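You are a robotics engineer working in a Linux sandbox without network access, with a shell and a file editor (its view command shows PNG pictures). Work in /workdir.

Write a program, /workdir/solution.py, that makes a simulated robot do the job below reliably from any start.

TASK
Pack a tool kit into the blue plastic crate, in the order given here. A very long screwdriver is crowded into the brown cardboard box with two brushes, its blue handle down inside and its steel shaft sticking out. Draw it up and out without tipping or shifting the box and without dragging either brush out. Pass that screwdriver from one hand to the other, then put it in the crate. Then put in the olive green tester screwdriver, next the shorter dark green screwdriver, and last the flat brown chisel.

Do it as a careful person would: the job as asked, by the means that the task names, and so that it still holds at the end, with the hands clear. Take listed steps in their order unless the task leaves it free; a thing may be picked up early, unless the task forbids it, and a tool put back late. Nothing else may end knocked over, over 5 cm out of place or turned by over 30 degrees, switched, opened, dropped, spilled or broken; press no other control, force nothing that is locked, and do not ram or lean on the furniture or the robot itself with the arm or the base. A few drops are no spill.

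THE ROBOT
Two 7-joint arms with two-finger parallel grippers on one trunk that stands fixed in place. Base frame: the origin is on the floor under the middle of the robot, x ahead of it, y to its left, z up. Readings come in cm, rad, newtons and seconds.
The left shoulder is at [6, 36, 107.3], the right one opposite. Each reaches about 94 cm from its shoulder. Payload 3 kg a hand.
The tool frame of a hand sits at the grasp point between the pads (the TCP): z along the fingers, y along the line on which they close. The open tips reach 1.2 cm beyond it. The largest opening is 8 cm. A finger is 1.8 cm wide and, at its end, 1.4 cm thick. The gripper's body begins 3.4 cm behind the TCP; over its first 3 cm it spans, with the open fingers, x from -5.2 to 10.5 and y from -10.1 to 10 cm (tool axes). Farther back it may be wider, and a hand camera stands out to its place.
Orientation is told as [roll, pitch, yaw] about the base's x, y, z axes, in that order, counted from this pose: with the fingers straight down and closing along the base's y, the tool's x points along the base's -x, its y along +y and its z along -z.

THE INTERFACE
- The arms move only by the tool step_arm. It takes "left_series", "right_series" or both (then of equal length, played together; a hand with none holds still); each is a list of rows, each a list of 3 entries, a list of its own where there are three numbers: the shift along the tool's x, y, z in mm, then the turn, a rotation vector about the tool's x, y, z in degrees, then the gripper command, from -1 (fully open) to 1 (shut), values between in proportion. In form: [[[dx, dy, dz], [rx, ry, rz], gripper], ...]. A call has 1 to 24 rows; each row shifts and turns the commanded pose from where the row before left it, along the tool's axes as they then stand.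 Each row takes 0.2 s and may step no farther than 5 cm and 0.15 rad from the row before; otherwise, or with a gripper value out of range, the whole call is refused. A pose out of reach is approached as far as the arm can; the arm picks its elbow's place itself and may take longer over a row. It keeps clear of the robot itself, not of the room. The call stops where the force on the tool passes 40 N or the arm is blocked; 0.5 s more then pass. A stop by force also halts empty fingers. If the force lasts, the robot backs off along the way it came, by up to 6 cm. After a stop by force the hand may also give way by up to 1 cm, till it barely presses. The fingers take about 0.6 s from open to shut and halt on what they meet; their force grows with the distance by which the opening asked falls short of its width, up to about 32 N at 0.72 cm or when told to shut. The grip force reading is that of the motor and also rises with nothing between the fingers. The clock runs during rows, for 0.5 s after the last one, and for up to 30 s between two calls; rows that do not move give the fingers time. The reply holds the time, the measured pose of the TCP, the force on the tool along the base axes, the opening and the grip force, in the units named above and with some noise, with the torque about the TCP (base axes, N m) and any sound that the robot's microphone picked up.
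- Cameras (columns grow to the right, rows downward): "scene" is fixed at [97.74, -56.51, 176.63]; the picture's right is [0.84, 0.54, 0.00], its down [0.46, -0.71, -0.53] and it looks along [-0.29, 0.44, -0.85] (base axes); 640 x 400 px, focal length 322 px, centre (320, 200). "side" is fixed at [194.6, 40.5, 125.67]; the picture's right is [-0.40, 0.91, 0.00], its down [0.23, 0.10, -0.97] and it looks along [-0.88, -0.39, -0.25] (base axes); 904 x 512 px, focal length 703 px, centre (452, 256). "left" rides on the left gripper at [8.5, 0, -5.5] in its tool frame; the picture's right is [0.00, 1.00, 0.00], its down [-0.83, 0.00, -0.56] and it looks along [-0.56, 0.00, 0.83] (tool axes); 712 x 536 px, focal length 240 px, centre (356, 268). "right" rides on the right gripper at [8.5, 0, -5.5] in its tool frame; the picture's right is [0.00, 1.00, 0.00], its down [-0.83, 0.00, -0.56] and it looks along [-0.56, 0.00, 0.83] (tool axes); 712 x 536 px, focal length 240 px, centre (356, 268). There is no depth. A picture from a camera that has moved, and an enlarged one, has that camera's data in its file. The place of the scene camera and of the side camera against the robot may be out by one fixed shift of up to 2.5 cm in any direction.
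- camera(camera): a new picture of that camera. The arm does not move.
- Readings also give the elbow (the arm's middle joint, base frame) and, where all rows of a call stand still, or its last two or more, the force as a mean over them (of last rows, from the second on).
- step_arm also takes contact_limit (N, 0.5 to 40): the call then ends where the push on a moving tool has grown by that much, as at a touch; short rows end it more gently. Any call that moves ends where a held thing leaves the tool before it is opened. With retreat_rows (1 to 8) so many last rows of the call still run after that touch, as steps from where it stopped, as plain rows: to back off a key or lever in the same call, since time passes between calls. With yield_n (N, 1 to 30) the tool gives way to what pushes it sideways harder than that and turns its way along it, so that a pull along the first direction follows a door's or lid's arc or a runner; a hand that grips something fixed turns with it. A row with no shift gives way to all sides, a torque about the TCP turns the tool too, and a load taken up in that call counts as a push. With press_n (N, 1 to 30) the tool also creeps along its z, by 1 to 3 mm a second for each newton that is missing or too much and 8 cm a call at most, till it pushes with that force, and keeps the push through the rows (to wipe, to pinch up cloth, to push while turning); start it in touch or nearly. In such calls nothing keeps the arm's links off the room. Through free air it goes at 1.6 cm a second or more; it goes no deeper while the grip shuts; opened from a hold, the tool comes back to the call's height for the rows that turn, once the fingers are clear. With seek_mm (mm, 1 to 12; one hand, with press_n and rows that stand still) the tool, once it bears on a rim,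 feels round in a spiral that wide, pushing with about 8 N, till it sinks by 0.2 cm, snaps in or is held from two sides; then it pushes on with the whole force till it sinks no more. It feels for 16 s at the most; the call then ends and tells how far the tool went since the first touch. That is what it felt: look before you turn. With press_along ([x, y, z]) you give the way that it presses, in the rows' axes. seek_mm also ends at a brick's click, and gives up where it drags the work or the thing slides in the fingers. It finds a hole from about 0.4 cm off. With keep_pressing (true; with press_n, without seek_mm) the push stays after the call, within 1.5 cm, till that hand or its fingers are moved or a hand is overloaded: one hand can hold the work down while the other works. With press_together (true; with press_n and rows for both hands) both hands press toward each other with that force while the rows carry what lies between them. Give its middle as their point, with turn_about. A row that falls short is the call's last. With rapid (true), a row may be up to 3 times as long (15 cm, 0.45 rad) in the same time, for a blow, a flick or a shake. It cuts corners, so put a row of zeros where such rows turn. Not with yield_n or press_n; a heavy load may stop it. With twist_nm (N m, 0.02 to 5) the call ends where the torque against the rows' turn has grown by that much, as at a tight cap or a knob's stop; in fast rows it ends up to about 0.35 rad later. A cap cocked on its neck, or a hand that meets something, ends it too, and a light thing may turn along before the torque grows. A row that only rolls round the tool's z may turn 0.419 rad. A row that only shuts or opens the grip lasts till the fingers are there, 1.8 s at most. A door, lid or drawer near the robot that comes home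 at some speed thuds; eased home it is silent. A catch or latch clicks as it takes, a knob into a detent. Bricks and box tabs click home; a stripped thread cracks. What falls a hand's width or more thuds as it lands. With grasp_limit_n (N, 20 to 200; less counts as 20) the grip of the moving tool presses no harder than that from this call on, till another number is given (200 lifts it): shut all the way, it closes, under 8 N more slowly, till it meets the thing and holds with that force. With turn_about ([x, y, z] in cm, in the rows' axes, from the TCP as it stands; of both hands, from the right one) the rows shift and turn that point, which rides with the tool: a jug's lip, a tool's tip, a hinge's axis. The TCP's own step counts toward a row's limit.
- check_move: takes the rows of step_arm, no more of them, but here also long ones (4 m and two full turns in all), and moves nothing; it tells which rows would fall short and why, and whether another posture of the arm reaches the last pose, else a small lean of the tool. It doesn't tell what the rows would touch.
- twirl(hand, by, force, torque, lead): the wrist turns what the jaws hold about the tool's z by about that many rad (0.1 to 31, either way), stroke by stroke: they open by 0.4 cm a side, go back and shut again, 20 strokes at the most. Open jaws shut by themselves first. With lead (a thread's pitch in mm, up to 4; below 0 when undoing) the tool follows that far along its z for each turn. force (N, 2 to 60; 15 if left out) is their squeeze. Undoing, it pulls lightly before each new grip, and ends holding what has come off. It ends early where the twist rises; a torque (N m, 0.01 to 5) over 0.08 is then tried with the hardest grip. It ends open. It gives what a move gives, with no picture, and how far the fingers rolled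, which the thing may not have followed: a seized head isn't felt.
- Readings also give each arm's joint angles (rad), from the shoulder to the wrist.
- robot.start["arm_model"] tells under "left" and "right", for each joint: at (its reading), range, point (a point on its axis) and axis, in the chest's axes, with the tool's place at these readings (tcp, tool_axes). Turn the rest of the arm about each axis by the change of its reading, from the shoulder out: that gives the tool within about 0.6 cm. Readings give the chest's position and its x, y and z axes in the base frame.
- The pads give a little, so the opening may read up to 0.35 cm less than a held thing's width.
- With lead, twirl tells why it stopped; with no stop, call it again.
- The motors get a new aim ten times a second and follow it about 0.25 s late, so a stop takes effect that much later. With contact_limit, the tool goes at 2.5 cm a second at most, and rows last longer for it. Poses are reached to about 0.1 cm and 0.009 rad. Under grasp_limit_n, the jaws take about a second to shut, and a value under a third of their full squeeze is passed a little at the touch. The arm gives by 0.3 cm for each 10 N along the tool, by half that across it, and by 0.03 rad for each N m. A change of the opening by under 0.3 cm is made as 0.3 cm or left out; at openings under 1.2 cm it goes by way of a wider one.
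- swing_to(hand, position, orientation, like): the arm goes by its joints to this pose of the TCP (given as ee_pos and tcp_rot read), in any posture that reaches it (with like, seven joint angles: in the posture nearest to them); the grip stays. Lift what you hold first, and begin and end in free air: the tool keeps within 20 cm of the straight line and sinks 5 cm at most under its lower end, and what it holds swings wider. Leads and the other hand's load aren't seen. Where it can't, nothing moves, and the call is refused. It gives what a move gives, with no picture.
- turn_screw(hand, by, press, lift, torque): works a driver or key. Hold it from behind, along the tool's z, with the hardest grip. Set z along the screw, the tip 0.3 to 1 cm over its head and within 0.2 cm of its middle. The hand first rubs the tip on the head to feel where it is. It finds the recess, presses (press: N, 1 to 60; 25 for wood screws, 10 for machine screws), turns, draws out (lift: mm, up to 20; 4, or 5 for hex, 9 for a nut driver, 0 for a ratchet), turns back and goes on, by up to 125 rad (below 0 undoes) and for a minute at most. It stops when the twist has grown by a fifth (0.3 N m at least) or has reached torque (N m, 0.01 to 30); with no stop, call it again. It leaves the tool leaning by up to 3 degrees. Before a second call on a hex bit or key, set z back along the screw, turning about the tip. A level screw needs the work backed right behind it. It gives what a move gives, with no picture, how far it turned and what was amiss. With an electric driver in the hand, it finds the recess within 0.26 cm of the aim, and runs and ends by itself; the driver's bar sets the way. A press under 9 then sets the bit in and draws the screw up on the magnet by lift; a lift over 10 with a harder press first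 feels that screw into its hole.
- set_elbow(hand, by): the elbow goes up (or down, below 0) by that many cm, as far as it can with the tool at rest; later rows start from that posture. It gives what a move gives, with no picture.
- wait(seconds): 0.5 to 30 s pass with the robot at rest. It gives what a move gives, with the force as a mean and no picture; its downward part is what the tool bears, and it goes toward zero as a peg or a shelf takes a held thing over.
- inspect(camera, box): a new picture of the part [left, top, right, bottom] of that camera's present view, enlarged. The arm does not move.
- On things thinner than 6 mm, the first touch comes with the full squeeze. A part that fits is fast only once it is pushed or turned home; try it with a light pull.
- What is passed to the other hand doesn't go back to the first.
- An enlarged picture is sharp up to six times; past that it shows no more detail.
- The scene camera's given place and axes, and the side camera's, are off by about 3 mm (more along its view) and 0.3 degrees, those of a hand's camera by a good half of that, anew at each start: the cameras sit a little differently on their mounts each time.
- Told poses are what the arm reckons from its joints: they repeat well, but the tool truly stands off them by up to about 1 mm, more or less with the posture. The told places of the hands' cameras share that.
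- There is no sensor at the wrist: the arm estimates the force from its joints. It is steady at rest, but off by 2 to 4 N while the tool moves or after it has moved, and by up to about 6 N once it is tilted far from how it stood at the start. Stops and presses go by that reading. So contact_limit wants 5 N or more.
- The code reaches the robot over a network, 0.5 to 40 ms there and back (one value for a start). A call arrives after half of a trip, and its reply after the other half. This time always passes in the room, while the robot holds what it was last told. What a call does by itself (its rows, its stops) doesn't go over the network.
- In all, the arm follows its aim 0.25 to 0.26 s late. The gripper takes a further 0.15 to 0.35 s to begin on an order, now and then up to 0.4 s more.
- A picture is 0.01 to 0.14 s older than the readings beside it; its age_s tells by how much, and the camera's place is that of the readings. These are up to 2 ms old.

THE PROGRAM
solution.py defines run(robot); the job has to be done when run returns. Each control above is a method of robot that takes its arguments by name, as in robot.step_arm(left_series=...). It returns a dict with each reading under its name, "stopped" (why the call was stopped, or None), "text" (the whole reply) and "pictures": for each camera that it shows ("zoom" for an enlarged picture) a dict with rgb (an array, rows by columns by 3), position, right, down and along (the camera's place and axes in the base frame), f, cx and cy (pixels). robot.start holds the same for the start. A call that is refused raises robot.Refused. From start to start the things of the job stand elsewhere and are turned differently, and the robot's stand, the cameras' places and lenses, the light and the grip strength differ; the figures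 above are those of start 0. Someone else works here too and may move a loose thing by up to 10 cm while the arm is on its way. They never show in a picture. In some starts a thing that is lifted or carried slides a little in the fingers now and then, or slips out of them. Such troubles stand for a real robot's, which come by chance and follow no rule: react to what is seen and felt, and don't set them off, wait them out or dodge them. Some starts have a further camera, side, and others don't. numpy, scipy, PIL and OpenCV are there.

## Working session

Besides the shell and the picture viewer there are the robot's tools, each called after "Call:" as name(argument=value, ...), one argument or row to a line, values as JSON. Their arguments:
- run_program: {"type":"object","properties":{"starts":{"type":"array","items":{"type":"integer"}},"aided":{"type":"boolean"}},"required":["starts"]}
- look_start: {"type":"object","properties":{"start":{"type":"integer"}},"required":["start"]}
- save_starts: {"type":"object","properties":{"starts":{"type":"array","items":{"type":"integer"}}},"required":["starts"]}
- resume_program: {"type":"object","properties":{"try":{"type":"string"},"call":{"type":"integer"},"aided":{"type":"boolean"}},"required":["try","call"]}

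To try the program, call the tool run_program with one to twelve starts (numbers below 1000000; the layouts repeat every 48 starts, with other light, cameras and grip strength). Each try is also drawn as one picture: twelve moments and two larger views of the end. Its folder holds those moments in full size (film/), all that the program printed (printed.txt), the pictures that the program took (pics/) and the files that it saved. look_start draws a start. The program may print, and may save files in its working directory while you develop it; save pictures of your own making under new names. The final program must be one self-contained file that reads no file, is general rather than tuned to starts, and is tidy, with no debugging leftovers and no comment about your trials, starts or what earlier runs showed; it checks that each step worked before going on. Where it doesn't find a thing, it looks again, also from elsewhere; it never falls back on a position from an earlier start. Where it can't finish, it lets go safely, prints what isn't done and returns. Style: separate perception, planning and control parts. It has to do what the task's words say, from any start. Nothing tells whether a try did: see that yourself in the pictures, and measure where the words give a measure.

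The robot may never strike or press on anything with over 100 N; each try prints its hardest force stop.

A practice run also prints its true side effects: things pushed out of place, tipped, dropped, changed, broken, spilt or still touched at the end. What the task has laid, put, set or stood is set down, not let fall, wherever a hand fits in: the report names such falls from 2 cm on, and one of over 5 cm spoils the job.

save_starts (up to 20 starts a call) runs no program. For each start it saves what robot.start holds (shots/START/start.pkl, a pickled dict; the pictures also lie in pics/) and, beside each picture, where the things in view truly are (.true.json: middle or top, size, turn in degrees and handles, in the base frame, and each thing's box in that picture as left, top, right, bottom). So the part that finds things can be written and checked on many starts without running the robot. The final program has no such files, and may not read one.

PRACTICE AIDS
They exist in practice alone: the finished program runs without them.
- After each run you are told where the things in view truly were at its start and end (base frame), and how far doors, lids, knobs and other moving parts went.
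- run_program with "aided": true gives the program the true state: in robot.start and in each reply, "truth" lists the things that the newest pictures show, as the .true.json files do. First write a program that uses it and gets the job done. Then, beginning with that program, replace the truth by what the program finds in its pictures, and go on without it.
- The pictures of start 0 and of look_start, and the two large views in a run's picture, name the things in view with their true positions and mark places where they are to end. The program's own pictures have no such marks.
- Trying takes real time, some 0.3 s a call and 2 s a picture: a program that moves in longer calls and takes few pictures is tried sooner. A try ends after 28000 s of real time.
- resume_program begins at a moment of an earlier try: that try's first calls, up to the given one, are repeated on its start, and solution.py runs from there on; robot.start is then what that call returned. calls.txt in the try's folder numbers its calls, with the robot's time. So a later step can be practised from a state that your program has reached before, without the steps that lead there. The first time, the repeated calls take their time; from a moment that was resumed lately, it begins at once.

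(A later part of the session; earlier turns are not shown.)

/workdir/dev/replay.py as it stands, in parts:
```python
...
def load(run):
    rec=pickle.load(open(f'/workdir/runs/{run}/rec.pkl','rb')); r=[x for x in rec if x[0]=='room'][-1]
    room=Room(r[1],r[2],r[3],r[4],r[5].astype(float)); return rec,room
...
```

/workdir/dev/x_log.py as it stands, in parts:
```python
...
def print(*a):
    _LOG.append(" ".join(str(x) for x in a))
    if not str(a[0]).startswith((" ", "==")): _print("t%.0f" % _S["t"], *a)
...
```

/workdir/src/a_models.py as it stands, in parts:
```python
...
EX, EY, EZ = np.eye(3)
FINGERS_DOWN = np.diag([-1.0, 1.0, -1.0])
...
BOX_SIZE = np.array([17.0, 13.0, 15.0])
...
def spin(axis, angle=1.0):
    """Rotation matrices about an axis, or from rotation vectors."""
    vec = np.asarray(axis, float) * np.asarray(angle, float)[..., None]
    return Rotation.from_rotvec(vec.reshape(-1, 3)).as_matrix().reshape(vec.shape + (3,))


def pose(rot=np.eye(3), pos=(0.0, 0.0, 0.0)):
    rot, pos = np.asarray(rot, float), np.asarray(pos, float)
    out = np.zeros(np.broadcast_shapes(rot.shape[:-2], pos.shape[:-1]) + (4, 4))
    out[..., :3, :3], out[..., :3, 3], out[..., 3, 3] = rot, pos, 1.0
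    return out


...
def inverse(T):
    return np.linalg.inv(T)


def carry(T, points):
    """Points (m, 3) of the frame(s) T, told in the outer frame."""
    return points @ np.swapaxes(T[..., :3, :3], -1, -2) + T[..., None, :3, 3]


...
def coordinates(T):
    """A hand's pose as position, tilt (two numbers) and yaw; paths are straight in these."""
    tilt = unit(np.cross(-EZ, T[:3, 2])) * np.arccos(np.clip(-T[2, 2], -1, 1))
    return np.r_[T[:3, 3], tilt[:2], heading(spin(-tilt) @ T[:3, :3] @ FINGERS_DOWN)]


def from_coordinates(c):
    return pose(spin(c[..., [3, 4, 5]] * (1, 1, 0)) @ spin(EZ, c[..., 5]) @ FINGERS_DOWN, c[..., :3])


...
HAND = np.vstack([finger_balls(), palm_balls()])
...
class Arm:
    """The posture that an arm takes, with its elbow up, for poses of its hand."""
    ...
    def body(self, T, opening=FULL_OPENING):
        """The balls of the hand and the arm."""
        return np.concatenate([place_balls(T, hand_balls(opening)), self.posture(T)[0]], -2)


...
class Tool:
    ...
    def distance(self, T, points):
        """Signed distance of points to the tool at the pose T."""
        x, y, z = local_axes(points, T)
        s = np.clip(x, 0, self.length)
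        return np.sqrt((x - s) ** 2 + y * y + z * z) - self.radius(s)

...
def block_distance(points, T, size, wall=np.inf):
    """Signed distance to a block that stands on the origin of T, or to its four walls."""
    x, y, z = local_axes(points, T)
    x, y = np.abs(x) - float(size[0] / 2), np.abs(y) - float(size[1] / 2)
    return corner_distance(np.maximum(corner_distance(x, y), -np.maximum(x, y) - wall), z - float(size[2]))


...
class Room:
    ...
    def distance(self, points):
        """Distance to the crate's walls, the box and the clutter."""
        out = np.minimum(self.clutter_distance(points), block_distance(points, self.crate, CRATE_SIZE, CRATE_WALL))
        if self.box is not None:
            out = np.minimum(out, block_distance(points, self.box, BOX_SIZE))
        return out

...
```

```bash
cd /workdir; for f in runs/03[123]_*/log.txt; do grep "standing" $f | awk -v f=$f '{for(i=1;i<=NF;i++) if($i ~ /^s[0-9-]/) s=s" "$i} END{if(s) print f, s}'; done; echo; grep "box'\|^==" runs/045_start1045/log.txt | cut -c1-75 | uniq | head -12;  grep -v "^    #" runs/045_start1045/log.txt | head -14 | cut -c1-200; sed -n '/== fetch long/,/== hand_over/p' runs/045_start1045/log.txt | grep "#" | cut -c1-140
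```

```text
runs/033_start10/log.txt  s0.68 s0.67 s0.68 s0.67 s0.68 s0.67 s0.68 s0.68 s0.67
runs/033_start16/log.txt  s0.77 s0.77 s0.75 s0.76 s0.75 s0.75 s0.76 s0.76 s0.73
runs/033_start20/log.txt  s0.55 s0.56 s0.56 s0.54 s0.55 s0.56 s0.46 s0.51 s0.58
runs/033_start29/log.txt  s0.58 s0.58 s0.58 s0.59 s0.57 s0.59 s0.58 s0.58 s0.62

    #21 inspect {'camera': 'left', 'box': [162, 0, 549, 291]}
    #22 inspect {'camera': 'right', 'box': [162, 0, 548, 290]}
== fetch long screwdriver
== hand_over
    #39 inspect {'camera': 'left', 'box': [17, 13, 694, 522]}
== stow
  crate moved False 0.0s match 0.80 [('box', [70.3, -31.2, 82.5]), ('plasti
  crate moved False 0.0s match 0.81 [('box', [70.3, -31.2, 82.5]), ('plasti
    #51 inspect {'camera': 'right', 'box': [231, 160, 483, 349]}
  crate moved False 0.0s match 0.81 [('box', [70.3, -31.2, 82.5]), ('plasti
== fetch tester screwdriver
== recover
  room level 74.99 crate [71.62 26.9 ] 170.2 box (array([ 70.34, -31.43]), 133) 24679 9s
  sight long screwdriver [ 81.94 -25.6   75.99] -91 s0.66 e0.71 v0.73 | [ 81.92 -25.55  75.99] -91 s0.66 e0.71 v0.73 | [ 81.71 -25.73  75.99] -90 s0.63 e0.72 v0.78 true ([81.7, -25.6, 76.1], -90.0, 2)
  sight tester screwdriver [ 55.86 -13.45  75.7 ] 98 s0.68 e0.75 v1.00 | [ 55.58 -13.53  75.7 ] 98 s0.67 e0.75 v1.00 | [ 56.33 -18.98  75.7 ] -82 s0.78 e0.80 v0.68 true ([55.6, -13.4, 75.7], 98.0, 0) 
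  sight short screwdriver [72.69 -2.74 75.75] 68 s0.70 e0.76 v1.00 | [72.18 -3.02 75.75] 68 s0.60 e0.64 v1.00 | [70.94 -7.32 75.75] -110 s0.34 e0.57 v1.00 true ([72.3, -2.8, 75.8], 69.0, 0) 0.2s
  sight chisel [ 66.25 -18.26  75.54] 0 s0.60 e0.64 v1.00 | [ 65.82 -17.87  75.54] 1 s0.56 e0.61 v1.00 | [ 93.68 -38.82  75.54] 90 s0.38 e0.50 v1.00 true ([66.0, -18.0, 75.5], 0.0, 1) 3.9s
== fetch long screwdriver
  plan take the long screwdriver [  2.91  -0.31   0.2   -0.    65.69 -15.85  22.16   0.06   0.89  -0.66   0.77] cost 5.0 2.3s
  route left 1 0.1s
  route right 1 0.1s
  again long screwdriver [ 81.72 -25.97  75.99] -90 s0.71 e0.71 v0.86 expected [ 81.94 -25.6   75.99] true ([81.7, -25.6, 76.1], -90.0, 2) 0.1s
  last long screwdriver [ 81.53 -25.97  76.02] -91 s0.76 e0.77 v0.39 expected [ 81.72 -25.97  76.02] true ([81.7, -25.6, 76.1], -90.0, 2)
== hand_over
  plan pass the long screwdriver [76.15 -5.9  20.89  0.02  0.82 -0.79  0.83] cost 3.1 1.0s
  route right 2 0.2s
    #23 t50 l 15r [50.05, 52.08, 121.13] [-0.  -0.2 -0.5] w 7.99 F [0.5, -1.8, 1.8]  
    #24 t55 r 20r [82.12, -12.19, 87.23] [ 0.    0.2  -1.58] w 5.51 F [0.2, -0.3, 1.0]  
    #25 camera {'camera': 'right'}
    #26 t56 r 2r [81.69, -12.31, 85.22] [-0.    0.2  -1.57] w 5.51 F [1.0, 0.9, 0.6]  
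    #27 t61 r 17r c [81.62, -10.44, 77.26] [ 0.    0.2  -1.57] w 5.51 F [-1.3, -0.2, -0.1]  
    #28 t64 r 24r c [81.69, -10.44, 76.37] [ 0.    0.2  -1.57] w 5.51 F [-0.4, 0.5, 0.4] stopped in row 14 (right hand): the force on the to
    #29 t65 r 2r [81.7, -10.42, 76.47] [ 0.    0.2  -1.57] w 5.51 F [0.2, -0.2, -0.3]  
    #30 camera {'camera': 'right'}
    #31 t66 r 1r [81.7, -10.42, 76.47] [ 0.    0.2  -1.57] w 3.0 F [0.1, -0.1, -0.2]  
    #32 t67 r 1r [81.7, -10.42, 76.47] [ 0.    0.2  -1.57] w 3.0 F [0.1, -0.1, -0.2]  
    #33 t69 r 7r c [81.66, -10.47, 79.93] [ 0.    0.2  -1.57] w 3.0 F [2.0, -0.3, -3.0]  
```

View /workdir/runs/045_start1045/film.png

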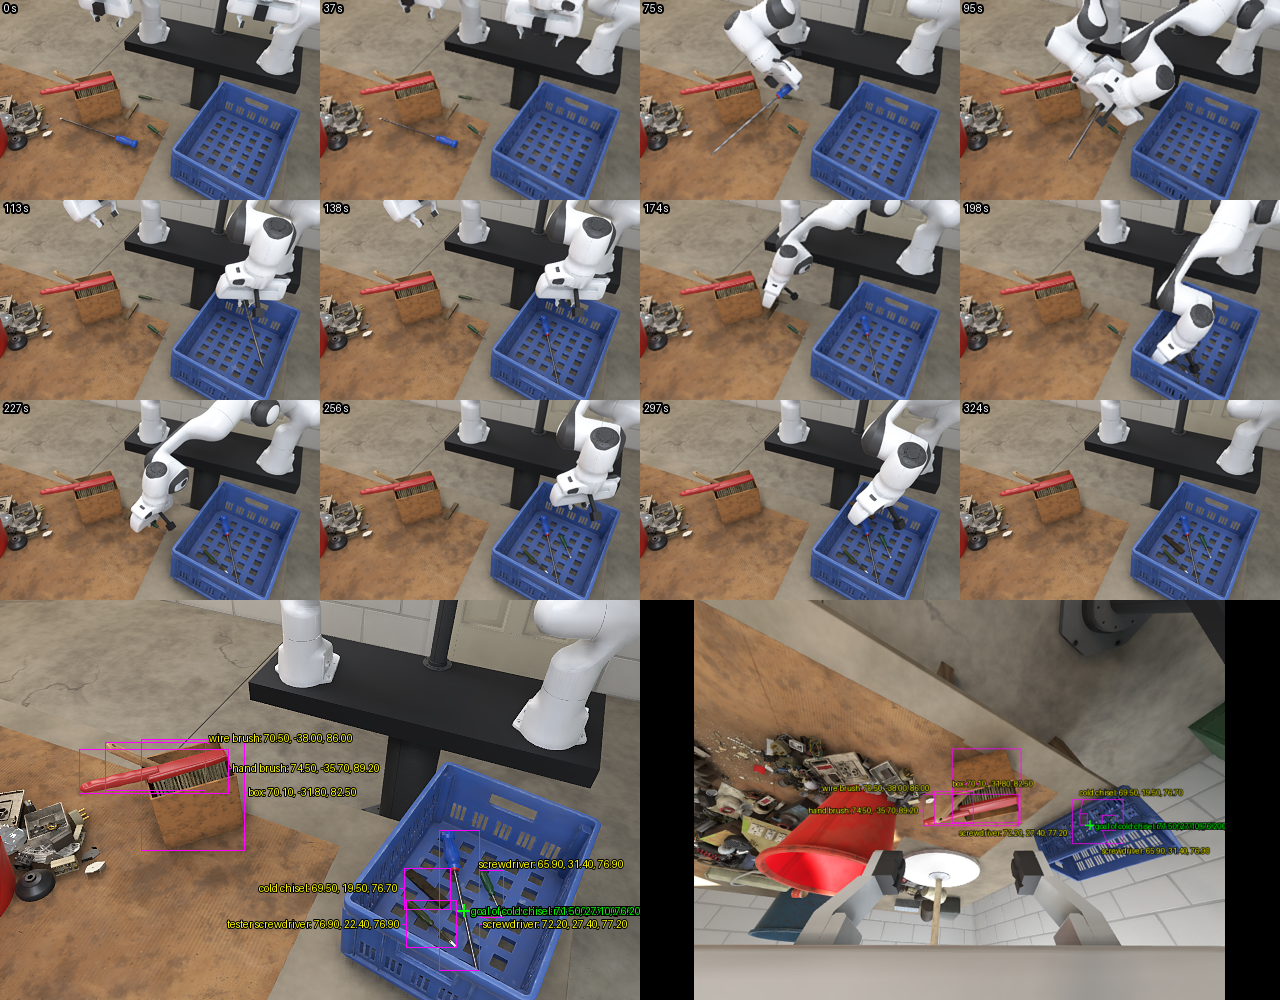

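```bash
cd /workdir; grep "box', \|^== fetch" runs/045_start1045/log.txt | sed 's/.*match [0-9.]* //' | cut -c1-40 | uniq; sed -n '/== fetch chisel/,/== finish/p' runs/045_start1045/log.txt | cut -c1-150 | head -28; sed -n '/^def hand_balls/,/^HAND/p' src/a_models.py; sed -n '/    def slacks/,/def adapt/p' src/c_planning.py
```

```text
== fetch long screwdriver
[('box', [70.3, -31.2, 82.5]), ('plastic
== fetch tester screwdriver
[('box', [70.3, -31.2, 82.5])]
[('box', [70.3, -31.2, 82.5]), ('plastic
== fetch short screwdriver
[('box', [70.3, -31.2, 82.5]), ('plastic
== fetch chisel
[('box', [70.1, -31.8, 82.5])]
[('box', [70.1, -31.8, 82.5]), ('plastic
== fetch chisel
  plan take the chisel [ 3.45 -0.27 -0.33 -0.42 -2.79  2.64  1.04  0.14  0.19 -3.3 ] cost 7.9 1.3s
  plan take the chisel [ 3.   -0.96 -0.3  -0.39 69.72 -3.05  0.62  0.    0.01  0.  ] cost 6.5 1.7s
  plan take the chisel [ 3.   -0.73 -0.13 -0.45 65.89 -2.3  -0.31  0.04  0.04  0.  ] cost 7.7 1.8s
  route left 2 0.1s
    #114 t264 l 10r [59.7, 6.64, 98.96] [-0.08 -0.11 -2.58] w 5.74 F [-0.5, -2.7, 0.3]  
    #115 t268 l 15r [60.54, -5.12, 93.01] [ 0.07 -0.06 -1.5 ] w 5.74 F [1.0, -1.1, 0.3]  
    #116 t271 l 15r [61.41, -16.78, 86.95] [ 0.   -0.33 -0.42] w 5.74 F [0.3, -1.9, 1.1]  
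    #117 set_elbow {'hand': 'left', 'by': 30} None
    #118 camera {'camera': 'left'}
  again chisel [ 65.23 -17.9   75.6 ] 0 s0.61 e0.61 v1.00 expected [ 66.25 -18.26  75.6 ] true ([66.0, -18.0, 75.5], 0.0, 1) 0.0s
    #119 t273 l 2r [60.93, -16.74, 85.12] [-0.01 -0.33 -0.42] w 5.74 F [2.5, -0.7, 0.7]  
    #120 t277 l 17r c [63.57, -17.9, 77.32] [-0.   -0.34 -0.42] w 5.74 F [-1.1, -1.5, 2.3]  
    #121 t281 l 24r c [63.55, -17.92, 76.5] [ 0.   -0.33 -0.43] w 5.74 F [-0.5, -3.8, 0.6] stopped in row 16 (left hand): the force on the tool change
    #122 t282 l 2r [63.54, -17.89, 76.56] [ 0.   -0.33 -0.43] w 5.74 F [-0.8, -3.3, 0.6]  
    #123 camera {'camera': 'left'}
  last chisel [ 65.23 -17.65  75.62] 3 s0.06 e0.57 v0.84 expected [ 65.23 -17.9   75.62] true ([66.0, -18.0, 75.5], 0.0, 1)
    #124 t283 l 1r [63.57, -17.86, 76.58] [ 0.   -0.33 -0.42] w 2.07 F [-0.5, -0.9, 1.0]  
    #125 t284 l 1r [63.56, -17.87, 76.58] [ 0.   -0.33 -0.42] w 2.07 F [-1.4, -0.2, 0.8]  
    #126 t286 l 7r c [63.52, -17.9, 80.05] [ 0.   -0.33 -0.42] w 2.07 F [0.6, -1.7, -3.9]  
== stow
    #127 camera {'camera': 'scene'}
  crate moved False 0.0s match 0.80 [('box', [70.1, -31.8, 82.5])]
  plan lay the chisel in the crate [-0.02  5.04  1.26 -0.04  0.06 -2.07] cost 1.9 0.4s
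  route left 3 0.2s
    #128 t292 l 24r [73.76, -7.32, 91.99] [-0.03 -0.21 -1.73] w 2.07 F [-0.5, -2.1, -3.4]  
    #129 t295 l 14r [70.87, 21.92, 101.06] [-0.04 -0.27 -2.04] w 2.07 F [-0.6, -1.9, -2.2]  
    #130 t296 l 3r [70.78, 21.96, 97.36] [-0.04 -0.27 -2.04] w 2.07 F [0.7, -1.4, -1.3]  
def hand_balls(opening):
    """The fingers, then the palm, in the tool frame."""
    spread = np.zeros(HAND.shape)
    spread[:FINGERS, 1] = np.sign(HAND[:FINGERS, 1]) / 2
    return HAND + spread * np.asarray(opening)[..., None, None]


def place_balls(T, balls):
    """Balls (m, 4) of the frame(s) T, told in the outer frame."""
    mapping = np.zeros(T.shape[:-2] + (5, 4))
    mapping[..., [0, 1, 2, 4], :3], mapping[..., 3, 3] = np.swapaxes(T[..., :3, :], -1, -2), 1.0
    return np.concatenate([balls, np.ones_like(balls[..., :1])], -1) @ mapping


def fingertip_depth(rot, opening):
    """How far the fingertips reach below the TCP when the hand is turned by rot."""
    x, y, z = np.moveaxis(rot[..., 2, :], -1, 0)
    return PAD_HALF_WIDTH * np.abs(x) + (opening / 2 + PAD_THICKNESS) * np.abs(y) - TIP_REACH * z


class Arm:
    """The posture that an arm takes, with its elbow up, for poses of its hand."""
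    FOLDED = 34.0
    ELBOW = -4

    def __init__(self, hand, model, chest):
        points = carry(chest, np.array(model["point"]))
        axes = np.array(model["axis"]) @ chest[:3, :3].T
        tcp = chest @ pose(np.array(model["tool_axes"]).T, model["tcp"])
        self.inward = SIDE[hand]
        self.shoulder, elbow, wrist = points[[1, 3, 4]]
        self.upper, self.fore = np.linalg.norm([elbow - self.shoulder, wrist - elbow], axis=1)
        self.crank = np.arccos(abs(unit(wrist - elbow) @ axes[4]))
        x, y, z = (wrist - tcp[:3, 3]) @ tcp[:3, :3]
        self.back, self.aside = -z, np.hypot(x, y)
        low, high = model["range"][6]
        way = np.sign(axes[6] @ tcp[:3, 2])
        self.roll_middle = np.arctan2(y, x) - way * ((low + high) / 2 - model["at"][6])
        self.roll_range = (high - low) / 2

    def posture(self, T):
        """The balls of the arm, and how far it is from the limits of reach, roll and wrist (cm)."""
        z = T[..., :3, 2]
        neck = T[..., :3, 3] - z * self.back
        forearm = line = unit(neck - self.shoulder)
        flex = np.inf
        for _ in range(4):
            lead = forearm + 0.1 * line
            offset = unit(z * dot(lead, z) - lead)
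            wrist = neck + offset * self.aside
            span = np.linalg.norm(wrist - self.shoulder, axis=-1, keepdims=True)
            line = (wrist - self.shoulder) / span
            up = unit(EZ - line * line[..., 2:])
            bend = np.arccos(np.clip((self.fore ** 2 + span ** 2 - self.upper ** 2) / (2 * self.fore * span), -1, 1))
            forearm = line * np.cos(bend + self.crank) - up * np.sin(bend + self.crank)
            flex = np.minimum(flex, dot(np.cross(z, forearm), np.cross(line, up)))
        elbow = wrist - self.fore * (line * np.cos(bend) - up * np.sin(bend))
        hinge = np.cross(offset, z)
        bulge = hinge * self.inward
        roll = np.arctan2(dot(offset, T[..., :3, 1]), dot(offset, T[..., :3, 0]))
        limits = np.concatenate([np.minimum(2 * (self.upper + self.fore - span), (span - self.FOLDED) / 4),
                                 10 * (self.roll_range - np.abs(wrap(roll - self.roll_middle))) - 1.5,
                                 10 * flex - 2.3], -1)
        rods = ((neck, wrist, 4.8, 4), (wrist - bulge * 0.8, wrist + bulge * 8, 4.9, 5),
                (wrist + bulge * 8 - forearm * 4, wrist + bulge * 5 - forearm * 18, 4.7, 4),
                (wrist - forearm * 20, wrist - forearm * 34, 6.2, 4), (elbow, self.shoulder, 9.0, 4))
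        centres = np.concatenate([np.linspace(a, np.broadcast_to(b, a.shape), n, axis=-2) for a, b, _, n in rods], -2)
        radii = np.concatenate([np.full(n, radius) for _, _, radius, n in rods])
        return np.concatenate([centres, np.broadcast_to(radii[:, None], centres.shape[:-1] + (1,))], -1), limits

    def body(self, T, opening=FULL_OPENING):
        """The balls of the hand and the arm."""
        return np.concatenate([place_balls(T, hand_balls(opening)), self.posture(T)[0]], -2)


@dataclass(frozen=True)
class Tool:
    """A tool of the kit. Its frame sits on its axis at the butt, x toward the tip."""
    name: str
    colour: str
    profile: tuple      # (distance from the butt, half width)
    handle: float       # length of the coloured part
    lying: float        # height of the butt's axis when the tool lies
    slope: float        # dip of the axis toward the tip when it lies
    balance: float      # distance of the centre of mass from the butt
    grips: tuple        # stretches (from, to, width) at which it may be held
    flat: bool = False

    @property
    def length(self):
        return self.profile[-1][0]

    def radius(self, s):
        return np.interp(s, *zip(*self.profile))

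    def grip_near(self, s):
        """The nearest place to s at which the tool may be held, and its width there."""
        start, end, width = np.array(self.grips).T
        stretch = np.searchsorted((end[:-1] + start[1:]) / 2, s)
        return np.clip(s, start[stretch], end[stretch]), width[stretch]

    def imbalance(self, s):
        """A cost for holding the tool at s; far from its centre of mass it sags between the fingers."""
        lever = np.abs(s - self.balance)
        return 4 * (lever / self.length) ** 2 + (lever / 9) ** 4

    def pushed(self, T, point, push):
        """The pose of the lying tool once a point of it has been pushed; it pivots where it rubs most."""
        arm = point - self.point(T, 0.7 * self.balance)
        turn = np.cross(arm, push)[..., 2] / ((0.42 * self.handle) ** 2 + dot(arm, arm)[..., 0])
        return pose(spin(EZ, np.arctan(turn)), point + push) @ pose(T[:3, :3], T[:3, 3] - point)

    def distance(self, T, points):
        """Signed distance of points to the tool at the pose T."""
        x, y, z = local_axes(points, T)
        s = np.clip(x, 0, self.length)
        return np.sqrt((x - s) ** 2 + y * y + z * z) - self.radius(s)

    def balls(self):
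        s = np.linspace(0, self.length, int(self.length / 0.9))
        r = np.full_like(s, self.lying) if self.flat else self.radius(s)
        s = np.clip(s, r, self.length - r)
        offsets = (-1, 1) if self.flat else (0,)
        return np.vstack([np.c_[s, k * (self.radius(s) - r), 0 * s, r] for k in offsets])

    def lying_at(self, middle, yaw, level):
        """The pose of the tool lying on a level with its middle over (x, y)."""
        rot = spin(EZ, yaw) @ spin(EY, self.slope)
        butt = np.asarray(middle)[..., :2] - rot[..., :2, 0] * self.length / 2
        return pose(rot, np.concatenate([butt, np.full_like(butt[..., :1], level + self.lying)], -1))

    def point(self, T, s=None):
        """The point of the axis at s from the butt; the middle if s is left out."""
        s = self.length / 2 if s is None else np.asarray(s)[..., None]
        return T[..., :3, 3] + T[..., :3, 0] * s


LONG = Tool("long screwdriver", "blue",
            ((0, 1.05), (0.5, 1.52), (1.3, 1.52), (2.0, 1.15), (6.8, 1.55), (7.9, 1.05),
             (8.9, 1.2), (9.4, 0.95), (9.8, 0.7), (9.9, 0.33), (36.8, 0.33)),
            9.4, 1.65, 0.035, 11.0, ((2.4, 5.9, 2.9), (12.0, 28.0, 0.65)))
TESTER = Tool("tester screwdriver", "olive",
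              ((0, 0.42), (0.3, 0.68), (4.6, 0.7), (5.2, 0.46), (5.9, 0.56), (6.4, 0.3),
               (6.5, 0.18), (11.8, 0.18)), 6.4, 0.71, 0.0, 4.0, ((1.5, 4.2, 1.35),))
SHORT = Tool("short screwdriver", "green",
             ((0, 0.45), (0.3, 0.72), (4.0, 0.76), (4.6, 0.5), (5.2, 0.62), (5.6, 0.35),
              (5.7, 0.17), (10.2, 0.17)), 5.6, 0.76, 0.0, 3.3, ((1.4, 3.6, 1.45),))
CHISEL = Tool("chisel", "brown", ((0, 1.05), (10.2, 1.05)), 10.2, 0.55, 0.0, 5.1,
              ((3.0, 7.2, 2.15),), flat=True)
KIT = (LONG, TESTER, SHORT, CHISEL)


@dataclass
class Hold:
    """A tool in a hand; grip is the tool's pose in the hand's frame."""
    hand: str
    tool: Tool
    grip: np.ndarray

    @property
    def place(self):
        """How far from the butt the fingers hold the tool."""
        return -dot(self.grip[..., :3, 3], self.grip[..., :3, 0])[..., 0]

    @property
    def width(self):
        return self.tool.grip_near(self.place)[1]

    @property
    def lever(self):
        """How far the tool's farther end is from the fingers."""
        return np.maximum(self.place, self.tool.length - self.place)

    def balls(self, tcp, swing=0.0):
        """The tool's balls, swollen by what a swing about the fingers would sweep."""
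        balls = place_balls(tcp @ self.grip, self.tool.balls())
        if swing:
            balls[..., 3] += swing * np.linalg.norm(balls[..., :3] - tcp[..., None, :3, 3], axis=-1)
        return balls

    def ends(self):
        return self.tool.point(self.grip, [0, self.tool.length])


def local_axes(points, T):
    """The x, y and z of points in the frame T."""
    local = T[:3, :3].T @ points.reshape(-1, 3).T - (T[:3, 3] @ T[:3, :3])[:, None]
    return local.astype(np.float32).reshape((3,) + points.shape[:-1])


def corner_distance(a, b):
    """Signed distance to the region in which two signed distances are both negative."""
    return np.sqrt(np.maximum(a, 0) ** 2 + np.maximum(b, 0) ** 2) + np.minimum(np.maximum(a, b), 0)


def block_distance(points, T, size, wall=np.inf):
    """Signed distance to a block that stands on the origin of T, or to its four walls."""
    x, y, z = local_axes(points, T)
    x, y = np.abs(x) - float(size[0] / 2), np.abs(y) - float(size[1] / 2)
    return corner_distance(np.maximum(corner_distance(x, y), -np.maximum(x, y) - wall), z - float(size[2]))


def within(points, T, size, margin=0.0):
    """Whether points lie over the footprint of a block."""
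    x, y, _ = local_axes(points, T)
    return (np.abs(x) < size[0] / 2 + margin) & (np.abs(y) < size[1] / 2 + margin)


class Room:
    """What is known of the bench and of the things on it."""
    CELL = 0.6

    def __init__(self, level, outline, crate, box, clutter):
        self.level, self.outline, self.crate, self.box = level, outline, crate, box
        self.tools = {}
        self.origin = np.array([*outline.min(0) - 5, level])
        self.set_clutter(clutter)

    def set_clutter(self, points):
        """Enters the points that fill all other things, and works out the distances to them."""
        shape = np.ceil(np.array([*np.ptp(self.outline, axis=0) + 10, 50]) / self.CELL).astype(int)
        free = np.ones(shape, bool)
        cells = np.round((points - self.origin) / self.CELL).astype(int)
        free[tuple(cells[((cells > 0) & (cells < shape - 1)).all(1)].T)] = False
        self.clutter, self.field = points, np.full(shape, 99, np.float32)
        if not free.all():
            self.field[:] = ndimage.distance_transform_edt(free, self.CELL)

    def clutter_distance(self, points):
        cells = (local_axes(points, pose(pos=self.origin)) / self.CELL + 0.5).astype(int)
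        return self.field.take(np.ravel_multi_index(cells, self.field.shape, mode="clip"))

    def distance(self, points):
        """Distance to the crate's walls, the box and the clutter."""
        out = np.minimum(self.clutter_distance(points), block_distance(points, self.crate, CRATE_SIZE, CRATE_WALL))
        if self.box is not None:
            out = np.minimum(out, block_distance(points, self.box, BOX_SIZE))
        return out

    def over_box(self, points, margin=0.0):
        return self.box is not None and within(points, self.box, BOX_SIZE, margin)

    def box_contents(self):
        """Points of the things that stick out of the box."""
        return self.clutter[self.over_box(self.clutter, 8) & (self.clutter[:, 2] > self.level + BOX_SIZE[2])]

    def relevel(self, by):
        """Raises the bench with all that is on it."""
        self.level += by
        self.origin[2] += by
        for T in (self.crate, self.box, *self.tools.values()):
            if T is not None:
                T[2, 3] += by

    def move_crate(self, T):
        """Puts the crate at a new pose, with the tools that are in it."""
        for tool, lying in self.tools.items():
            if self.in_crate(tool.point(lying)):
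                self.tools[tool] = T @ inverse(self.crate) @ lying
        self.crate = T

    def tool_distance(self, points, but):
        """Distance to the tools that lie about, all but one."""
        out = np.full(points.shape[:-1], 99.0)
        for tool, T in self.tools.items():
            if tool is not but:
                out = np.minimum(out, tool.distance(T, points))
        return out

    def in_crate(self, points):
        return within(points, self.crate, CRATE_SIZE, -CRATE_WALL / 2)

    def floor(self, points):
        """Height of the surface under the points."""
        return self.level + CRATE_FLOOR * self.in_crate(points)

    def inland(self, points):
        """How far the points lie inside the bench's edge."""
        edges = unit(np.roll(self.outline, -1, 0) - self.outline)
        normals = np.c_[-edges[:, 1], edges[:, 0]]
        return (points[..., :2] @ normals.T - (self.outline * normals).sum(1)).min(-1)
    def slacks(self, hand, poses, opening):
        """What a hand has to spare at each of the poses: in reach, in roll, in the wrist,
        between hand or arm and what stands about, and between palm and bench."""
        arm, limits = self.arms[hand].posture(poses)
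        body = place_balls(poses, hand_balls(opening))
        free = [self.clearance(body), self.clearance(arm), self.headroom(body[..., FINGERS:, :]) - 0.6]
        return np.concatenate([limits, np.stack(free, -1)], -1)

    # ---- picking up ---------------------------------------------------------

    def pick_bounds(self, tool):
        return [(tool.grips[0][0], tool.grips[-1][1]), (-1, 1), (-0.75, 0.75), (-0.9, 0.9)]

    def pick_cost(self, pick, T):
        tcp, hold = pick.grasp(T, self.room.floor(pick.tool.point(T)))
        poses = np.stack([*run_up(tcp), shifted(tcp, EZ * LIFT)])
        body = place_balls(tcp, hand_balls(pick.opening))
        lying, squared = place_balls(T, pick.tool.balls()), hold.balls(tcp)
        room_to_turn = self.clearance(squared) + max(1.5 - self.clearance(lying), 0)
        room_to_turn += np.clip(LEAST_SLACK - room_to_turn, 0, 1.0)
        cost = strain(self.slacks(pick.hand, poses, pick.opening).min(0), self.tool_clearance(body, pick.tool),
                      self.tool_clearance(body[:, FINGERS:], None), room_to_turn)
        skew = np.abs(pick.way[3])
        cost += skew * hold.lever * (0.4 + 0.1 * hold.lever * self.litter(squared)) + 8 * skew ** 2
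        return cost + 1.5 * lean(tcp) ** 2 + pick.tool.imbalance(hold.place) + self.wariness(tcp), hold

    def adapt(self, plan, expected, seen):
        def slacks(c):
            nearness = np.clip(1.3 - np.linalg.norm(c[:, :3] - [[a[:3]], [b[:3]]], axis=-1) / 10, 0, 1)
            return (self.route_slacks(hand, from_coordinates(c), opening, hold, swing, other)
                    + (nearness[..., None] * allowance[:, None]).max(0))

        def leg_strain(i, j):
            return strain(slacks(np.linspace(points[i], points[j], int(sizes[i, j] / 2.5) + 2)).min(0)[None])[0]

        a, b = coordinates(start), coordinates(goal)
        turn = wrap(b[5] - a[5])
        b = max((np.r_[b[:5], a[5] + t] for t in (turn, turn - np.copysign(2 * np.pi, turn))), key=roll_to_spare)
        for count, ends, swing in ((150, (), SWING), (0, (a, b), SWING), (20, (a, b), SWING / 2), (0, (a, b), 0)):
            at_ends = self.route_slacks(hand, np.stack([start, goal]), opening, hold, swing, other)
            allowance = np.maximum(0.6 - at_ends, 0)
            points = np.vstack([self.way_points(a, b, count), *(self.exits(end, slacks) for end in ends)])
            crowding = strain(slacks(points))
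            points, crowding = points[crowding < 100], crowding[crowding < 100]
            poses = from_coordinates(points)
            sizes = leg_size(points[:, None], points) @ (1, max(hold.lever, 12) if hold else 12)
            rates = 0.02 + 0.04 * (self.hazard(hold, poses) if hold else 0 * crowding)
            path = cheapest_path(0.3 + sizes * (rates[:, None] + rates) / 2,
                                 np.maximum(crowding[:, None], crowding) + 100 * self.blocked_legs(poses), leg_strain)
            if path:
                break
        else:
            raise Setback(f"there is no clear route for the {hand} hand")
        return [from_coordinates(c) for p, q in zip(points[path], points[path[1:]])
                for c in np.linspace(p, q, int(abs(q[5] - p[5]) / 2.2) + 2)[1:]]
```

```bash
cd /workdir; sed -n '/^PAD_HALF/,/^def hand_balls/p' src/a_models.py | grep -v "^$" | sed -n '/HAND = /,+22p' | head -40; grep -n "HAND\b" src/a_models.py | head; grep -n "LEAST_SLACK" src/c_planning.py | head -3; sed -n '/^def strain/,/^def /p' src/c_planning.py | head -14; cat > /tmp/a.py <<'E'
from replay import *
rec,room=load('045_start1045')
st=pickle.load(open('/workdir/shots/3/start.pkl','rb'))
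chest = pose(np.array(st["chest axes"]).T, st["chest position"]); arm=Arm('left',st['arm_model']['left'],chest)
box=pose(spin(EZ,np.radians(135)),(70.3,-31.2,75))
def P(p,r): return pose(Rotation.from_euler('xyz',r).as_matrix()@FINGERS_DOWN,p)
K=[P([60.54,-5.12,93.01],[0.07,-0.06,-1.5]),P([61.41,-16.78,86.95],[0,-0.33,-0.42]),P([60.93,-16.74,85.12],[0,-0.33,-0.42]),P([63.55,-17.92,76.5],[0,-0.33,-0.43]),P([63.52,-17.9,80.05],[0,-.33,-.42]),P([73.76,-7.32,91.99],[-0.03,-0.21,-1.73])]
for a,b in zip(K,K[1:]):
    best=(99,)
    for t in np.linspace(0,1,21):
        T=from_coordinates(coordinates(a)*(1-t)+coordinates(b)*t); B=arm.body(T,5.7)
        d=block_distance(B[:,:3],box,BOX_SIZE)-B[:,3]; k=d.argmin()
        best=min(best,(d[k],t,k,len(HAND),carry(inverse(T),B[k,:3]),B[k,3],B[k,:3],(room.distance(B[:,:3])-B[:,3]).min()),key=lambda x:x[0])
    print(best)
E
dev/py /tmp/a.py
```

```text
HAND = np.vstack([finger_balls(), palm_balls()])
def hand_balls(opening):
159:HAND = np.vstack([finger_balls(), palm_balls()])
164:    spread = np.zeros(HAND.shape)
165:    spread[:FINGERS, 1] = np.sign(HAND[:FINGERS, 1]) / 2
166:    return HAND + spread * np.asarray(opening)[..., None, None]
7:LEAST_SLACK = 0.25
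56:    short = np.maximum(LEAST_SLACK - slacks, 0)
252:        room_to_turn += np.clip(LEAST_SLACK - room_to_turn, 0, 1.0)
def strain(*slacks):
    """A cost for each row of slacks that grows as one runs out; over 100 once one has."""
    slacks = np.column_stack(slacks)
    short = np.maximum(LEAST_SLACK - slacks, 0)
    return (3 * np.exp(-np.maximum(slacks, 0) / 0.6) + 10 * short).sum(1) + 100 * short.any(1)


def optimise(cost, bounds, rng, effort=1.0, hints=()):
(np.float64(4.320227432250976), np.float64(1.0), np.int64(48), 120, array([[-1. , -9. , -4.6]]), np.float64(1.2), array([ 57.24, -24.78,  91.63]), np.float64(4.379481601715088))
(np.float64(4.292280960083008), np.float64(0.30000000000000004), np.int64(48), 120, array([[-1. , -9. , -4.6]]), np.float64(1.2), array([ 57.1 , -24.76,  91.08]), np.float64(4.3493626594543455))
(np.float64(1.842201042175293), np.float64(1.0), np.int64(48), 120, array([[-1. , -9. , -4.6]]), np.float64(1.2), array([ 59.3 , -25.87,  81.18]), np.float64(1.9196727752685547))
(np.float64(1.7914178848266602), np.float64(1.0), np.int64(48), 120, array([[-1. , -9. , -4.6]]), np.float64(1.2), array([ 59.35, -25.9 ,  84.73]), np.float64(1.869432258605957))
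(np.float64(1.7914178848266602), np.float64(0.0), np.int64(48), 120, array([[-1. , -9. , -4.6]]), np.float64(1.2), array([ 59.35, -25.9 ,  84.73]), np.float64(1.869432258605957))
```

```bash
cd /workdir && wc -l src/*.py && cat dev/build.py
```

```text
   442 src/a_models.py
   706 src/b_perception.py
   602 src/c_planning.py
   171 src/d_control.py
   498 src/e_job.py
  2419 total
import glob,sys
parts=sorted(glob.glob('/workdir/src/*.py'))
src=''.join(open(p).read() for p in parts)
open('/workdir/dev/core.py','w').write(src)
extra=''.join('\n\n'+open('/workdir/dev/'+a).read() for a in sys.argv[1:])
open('/workdir/solution.py','w').write(src+extra)
print(len(src.splitlines()),'lines')
```

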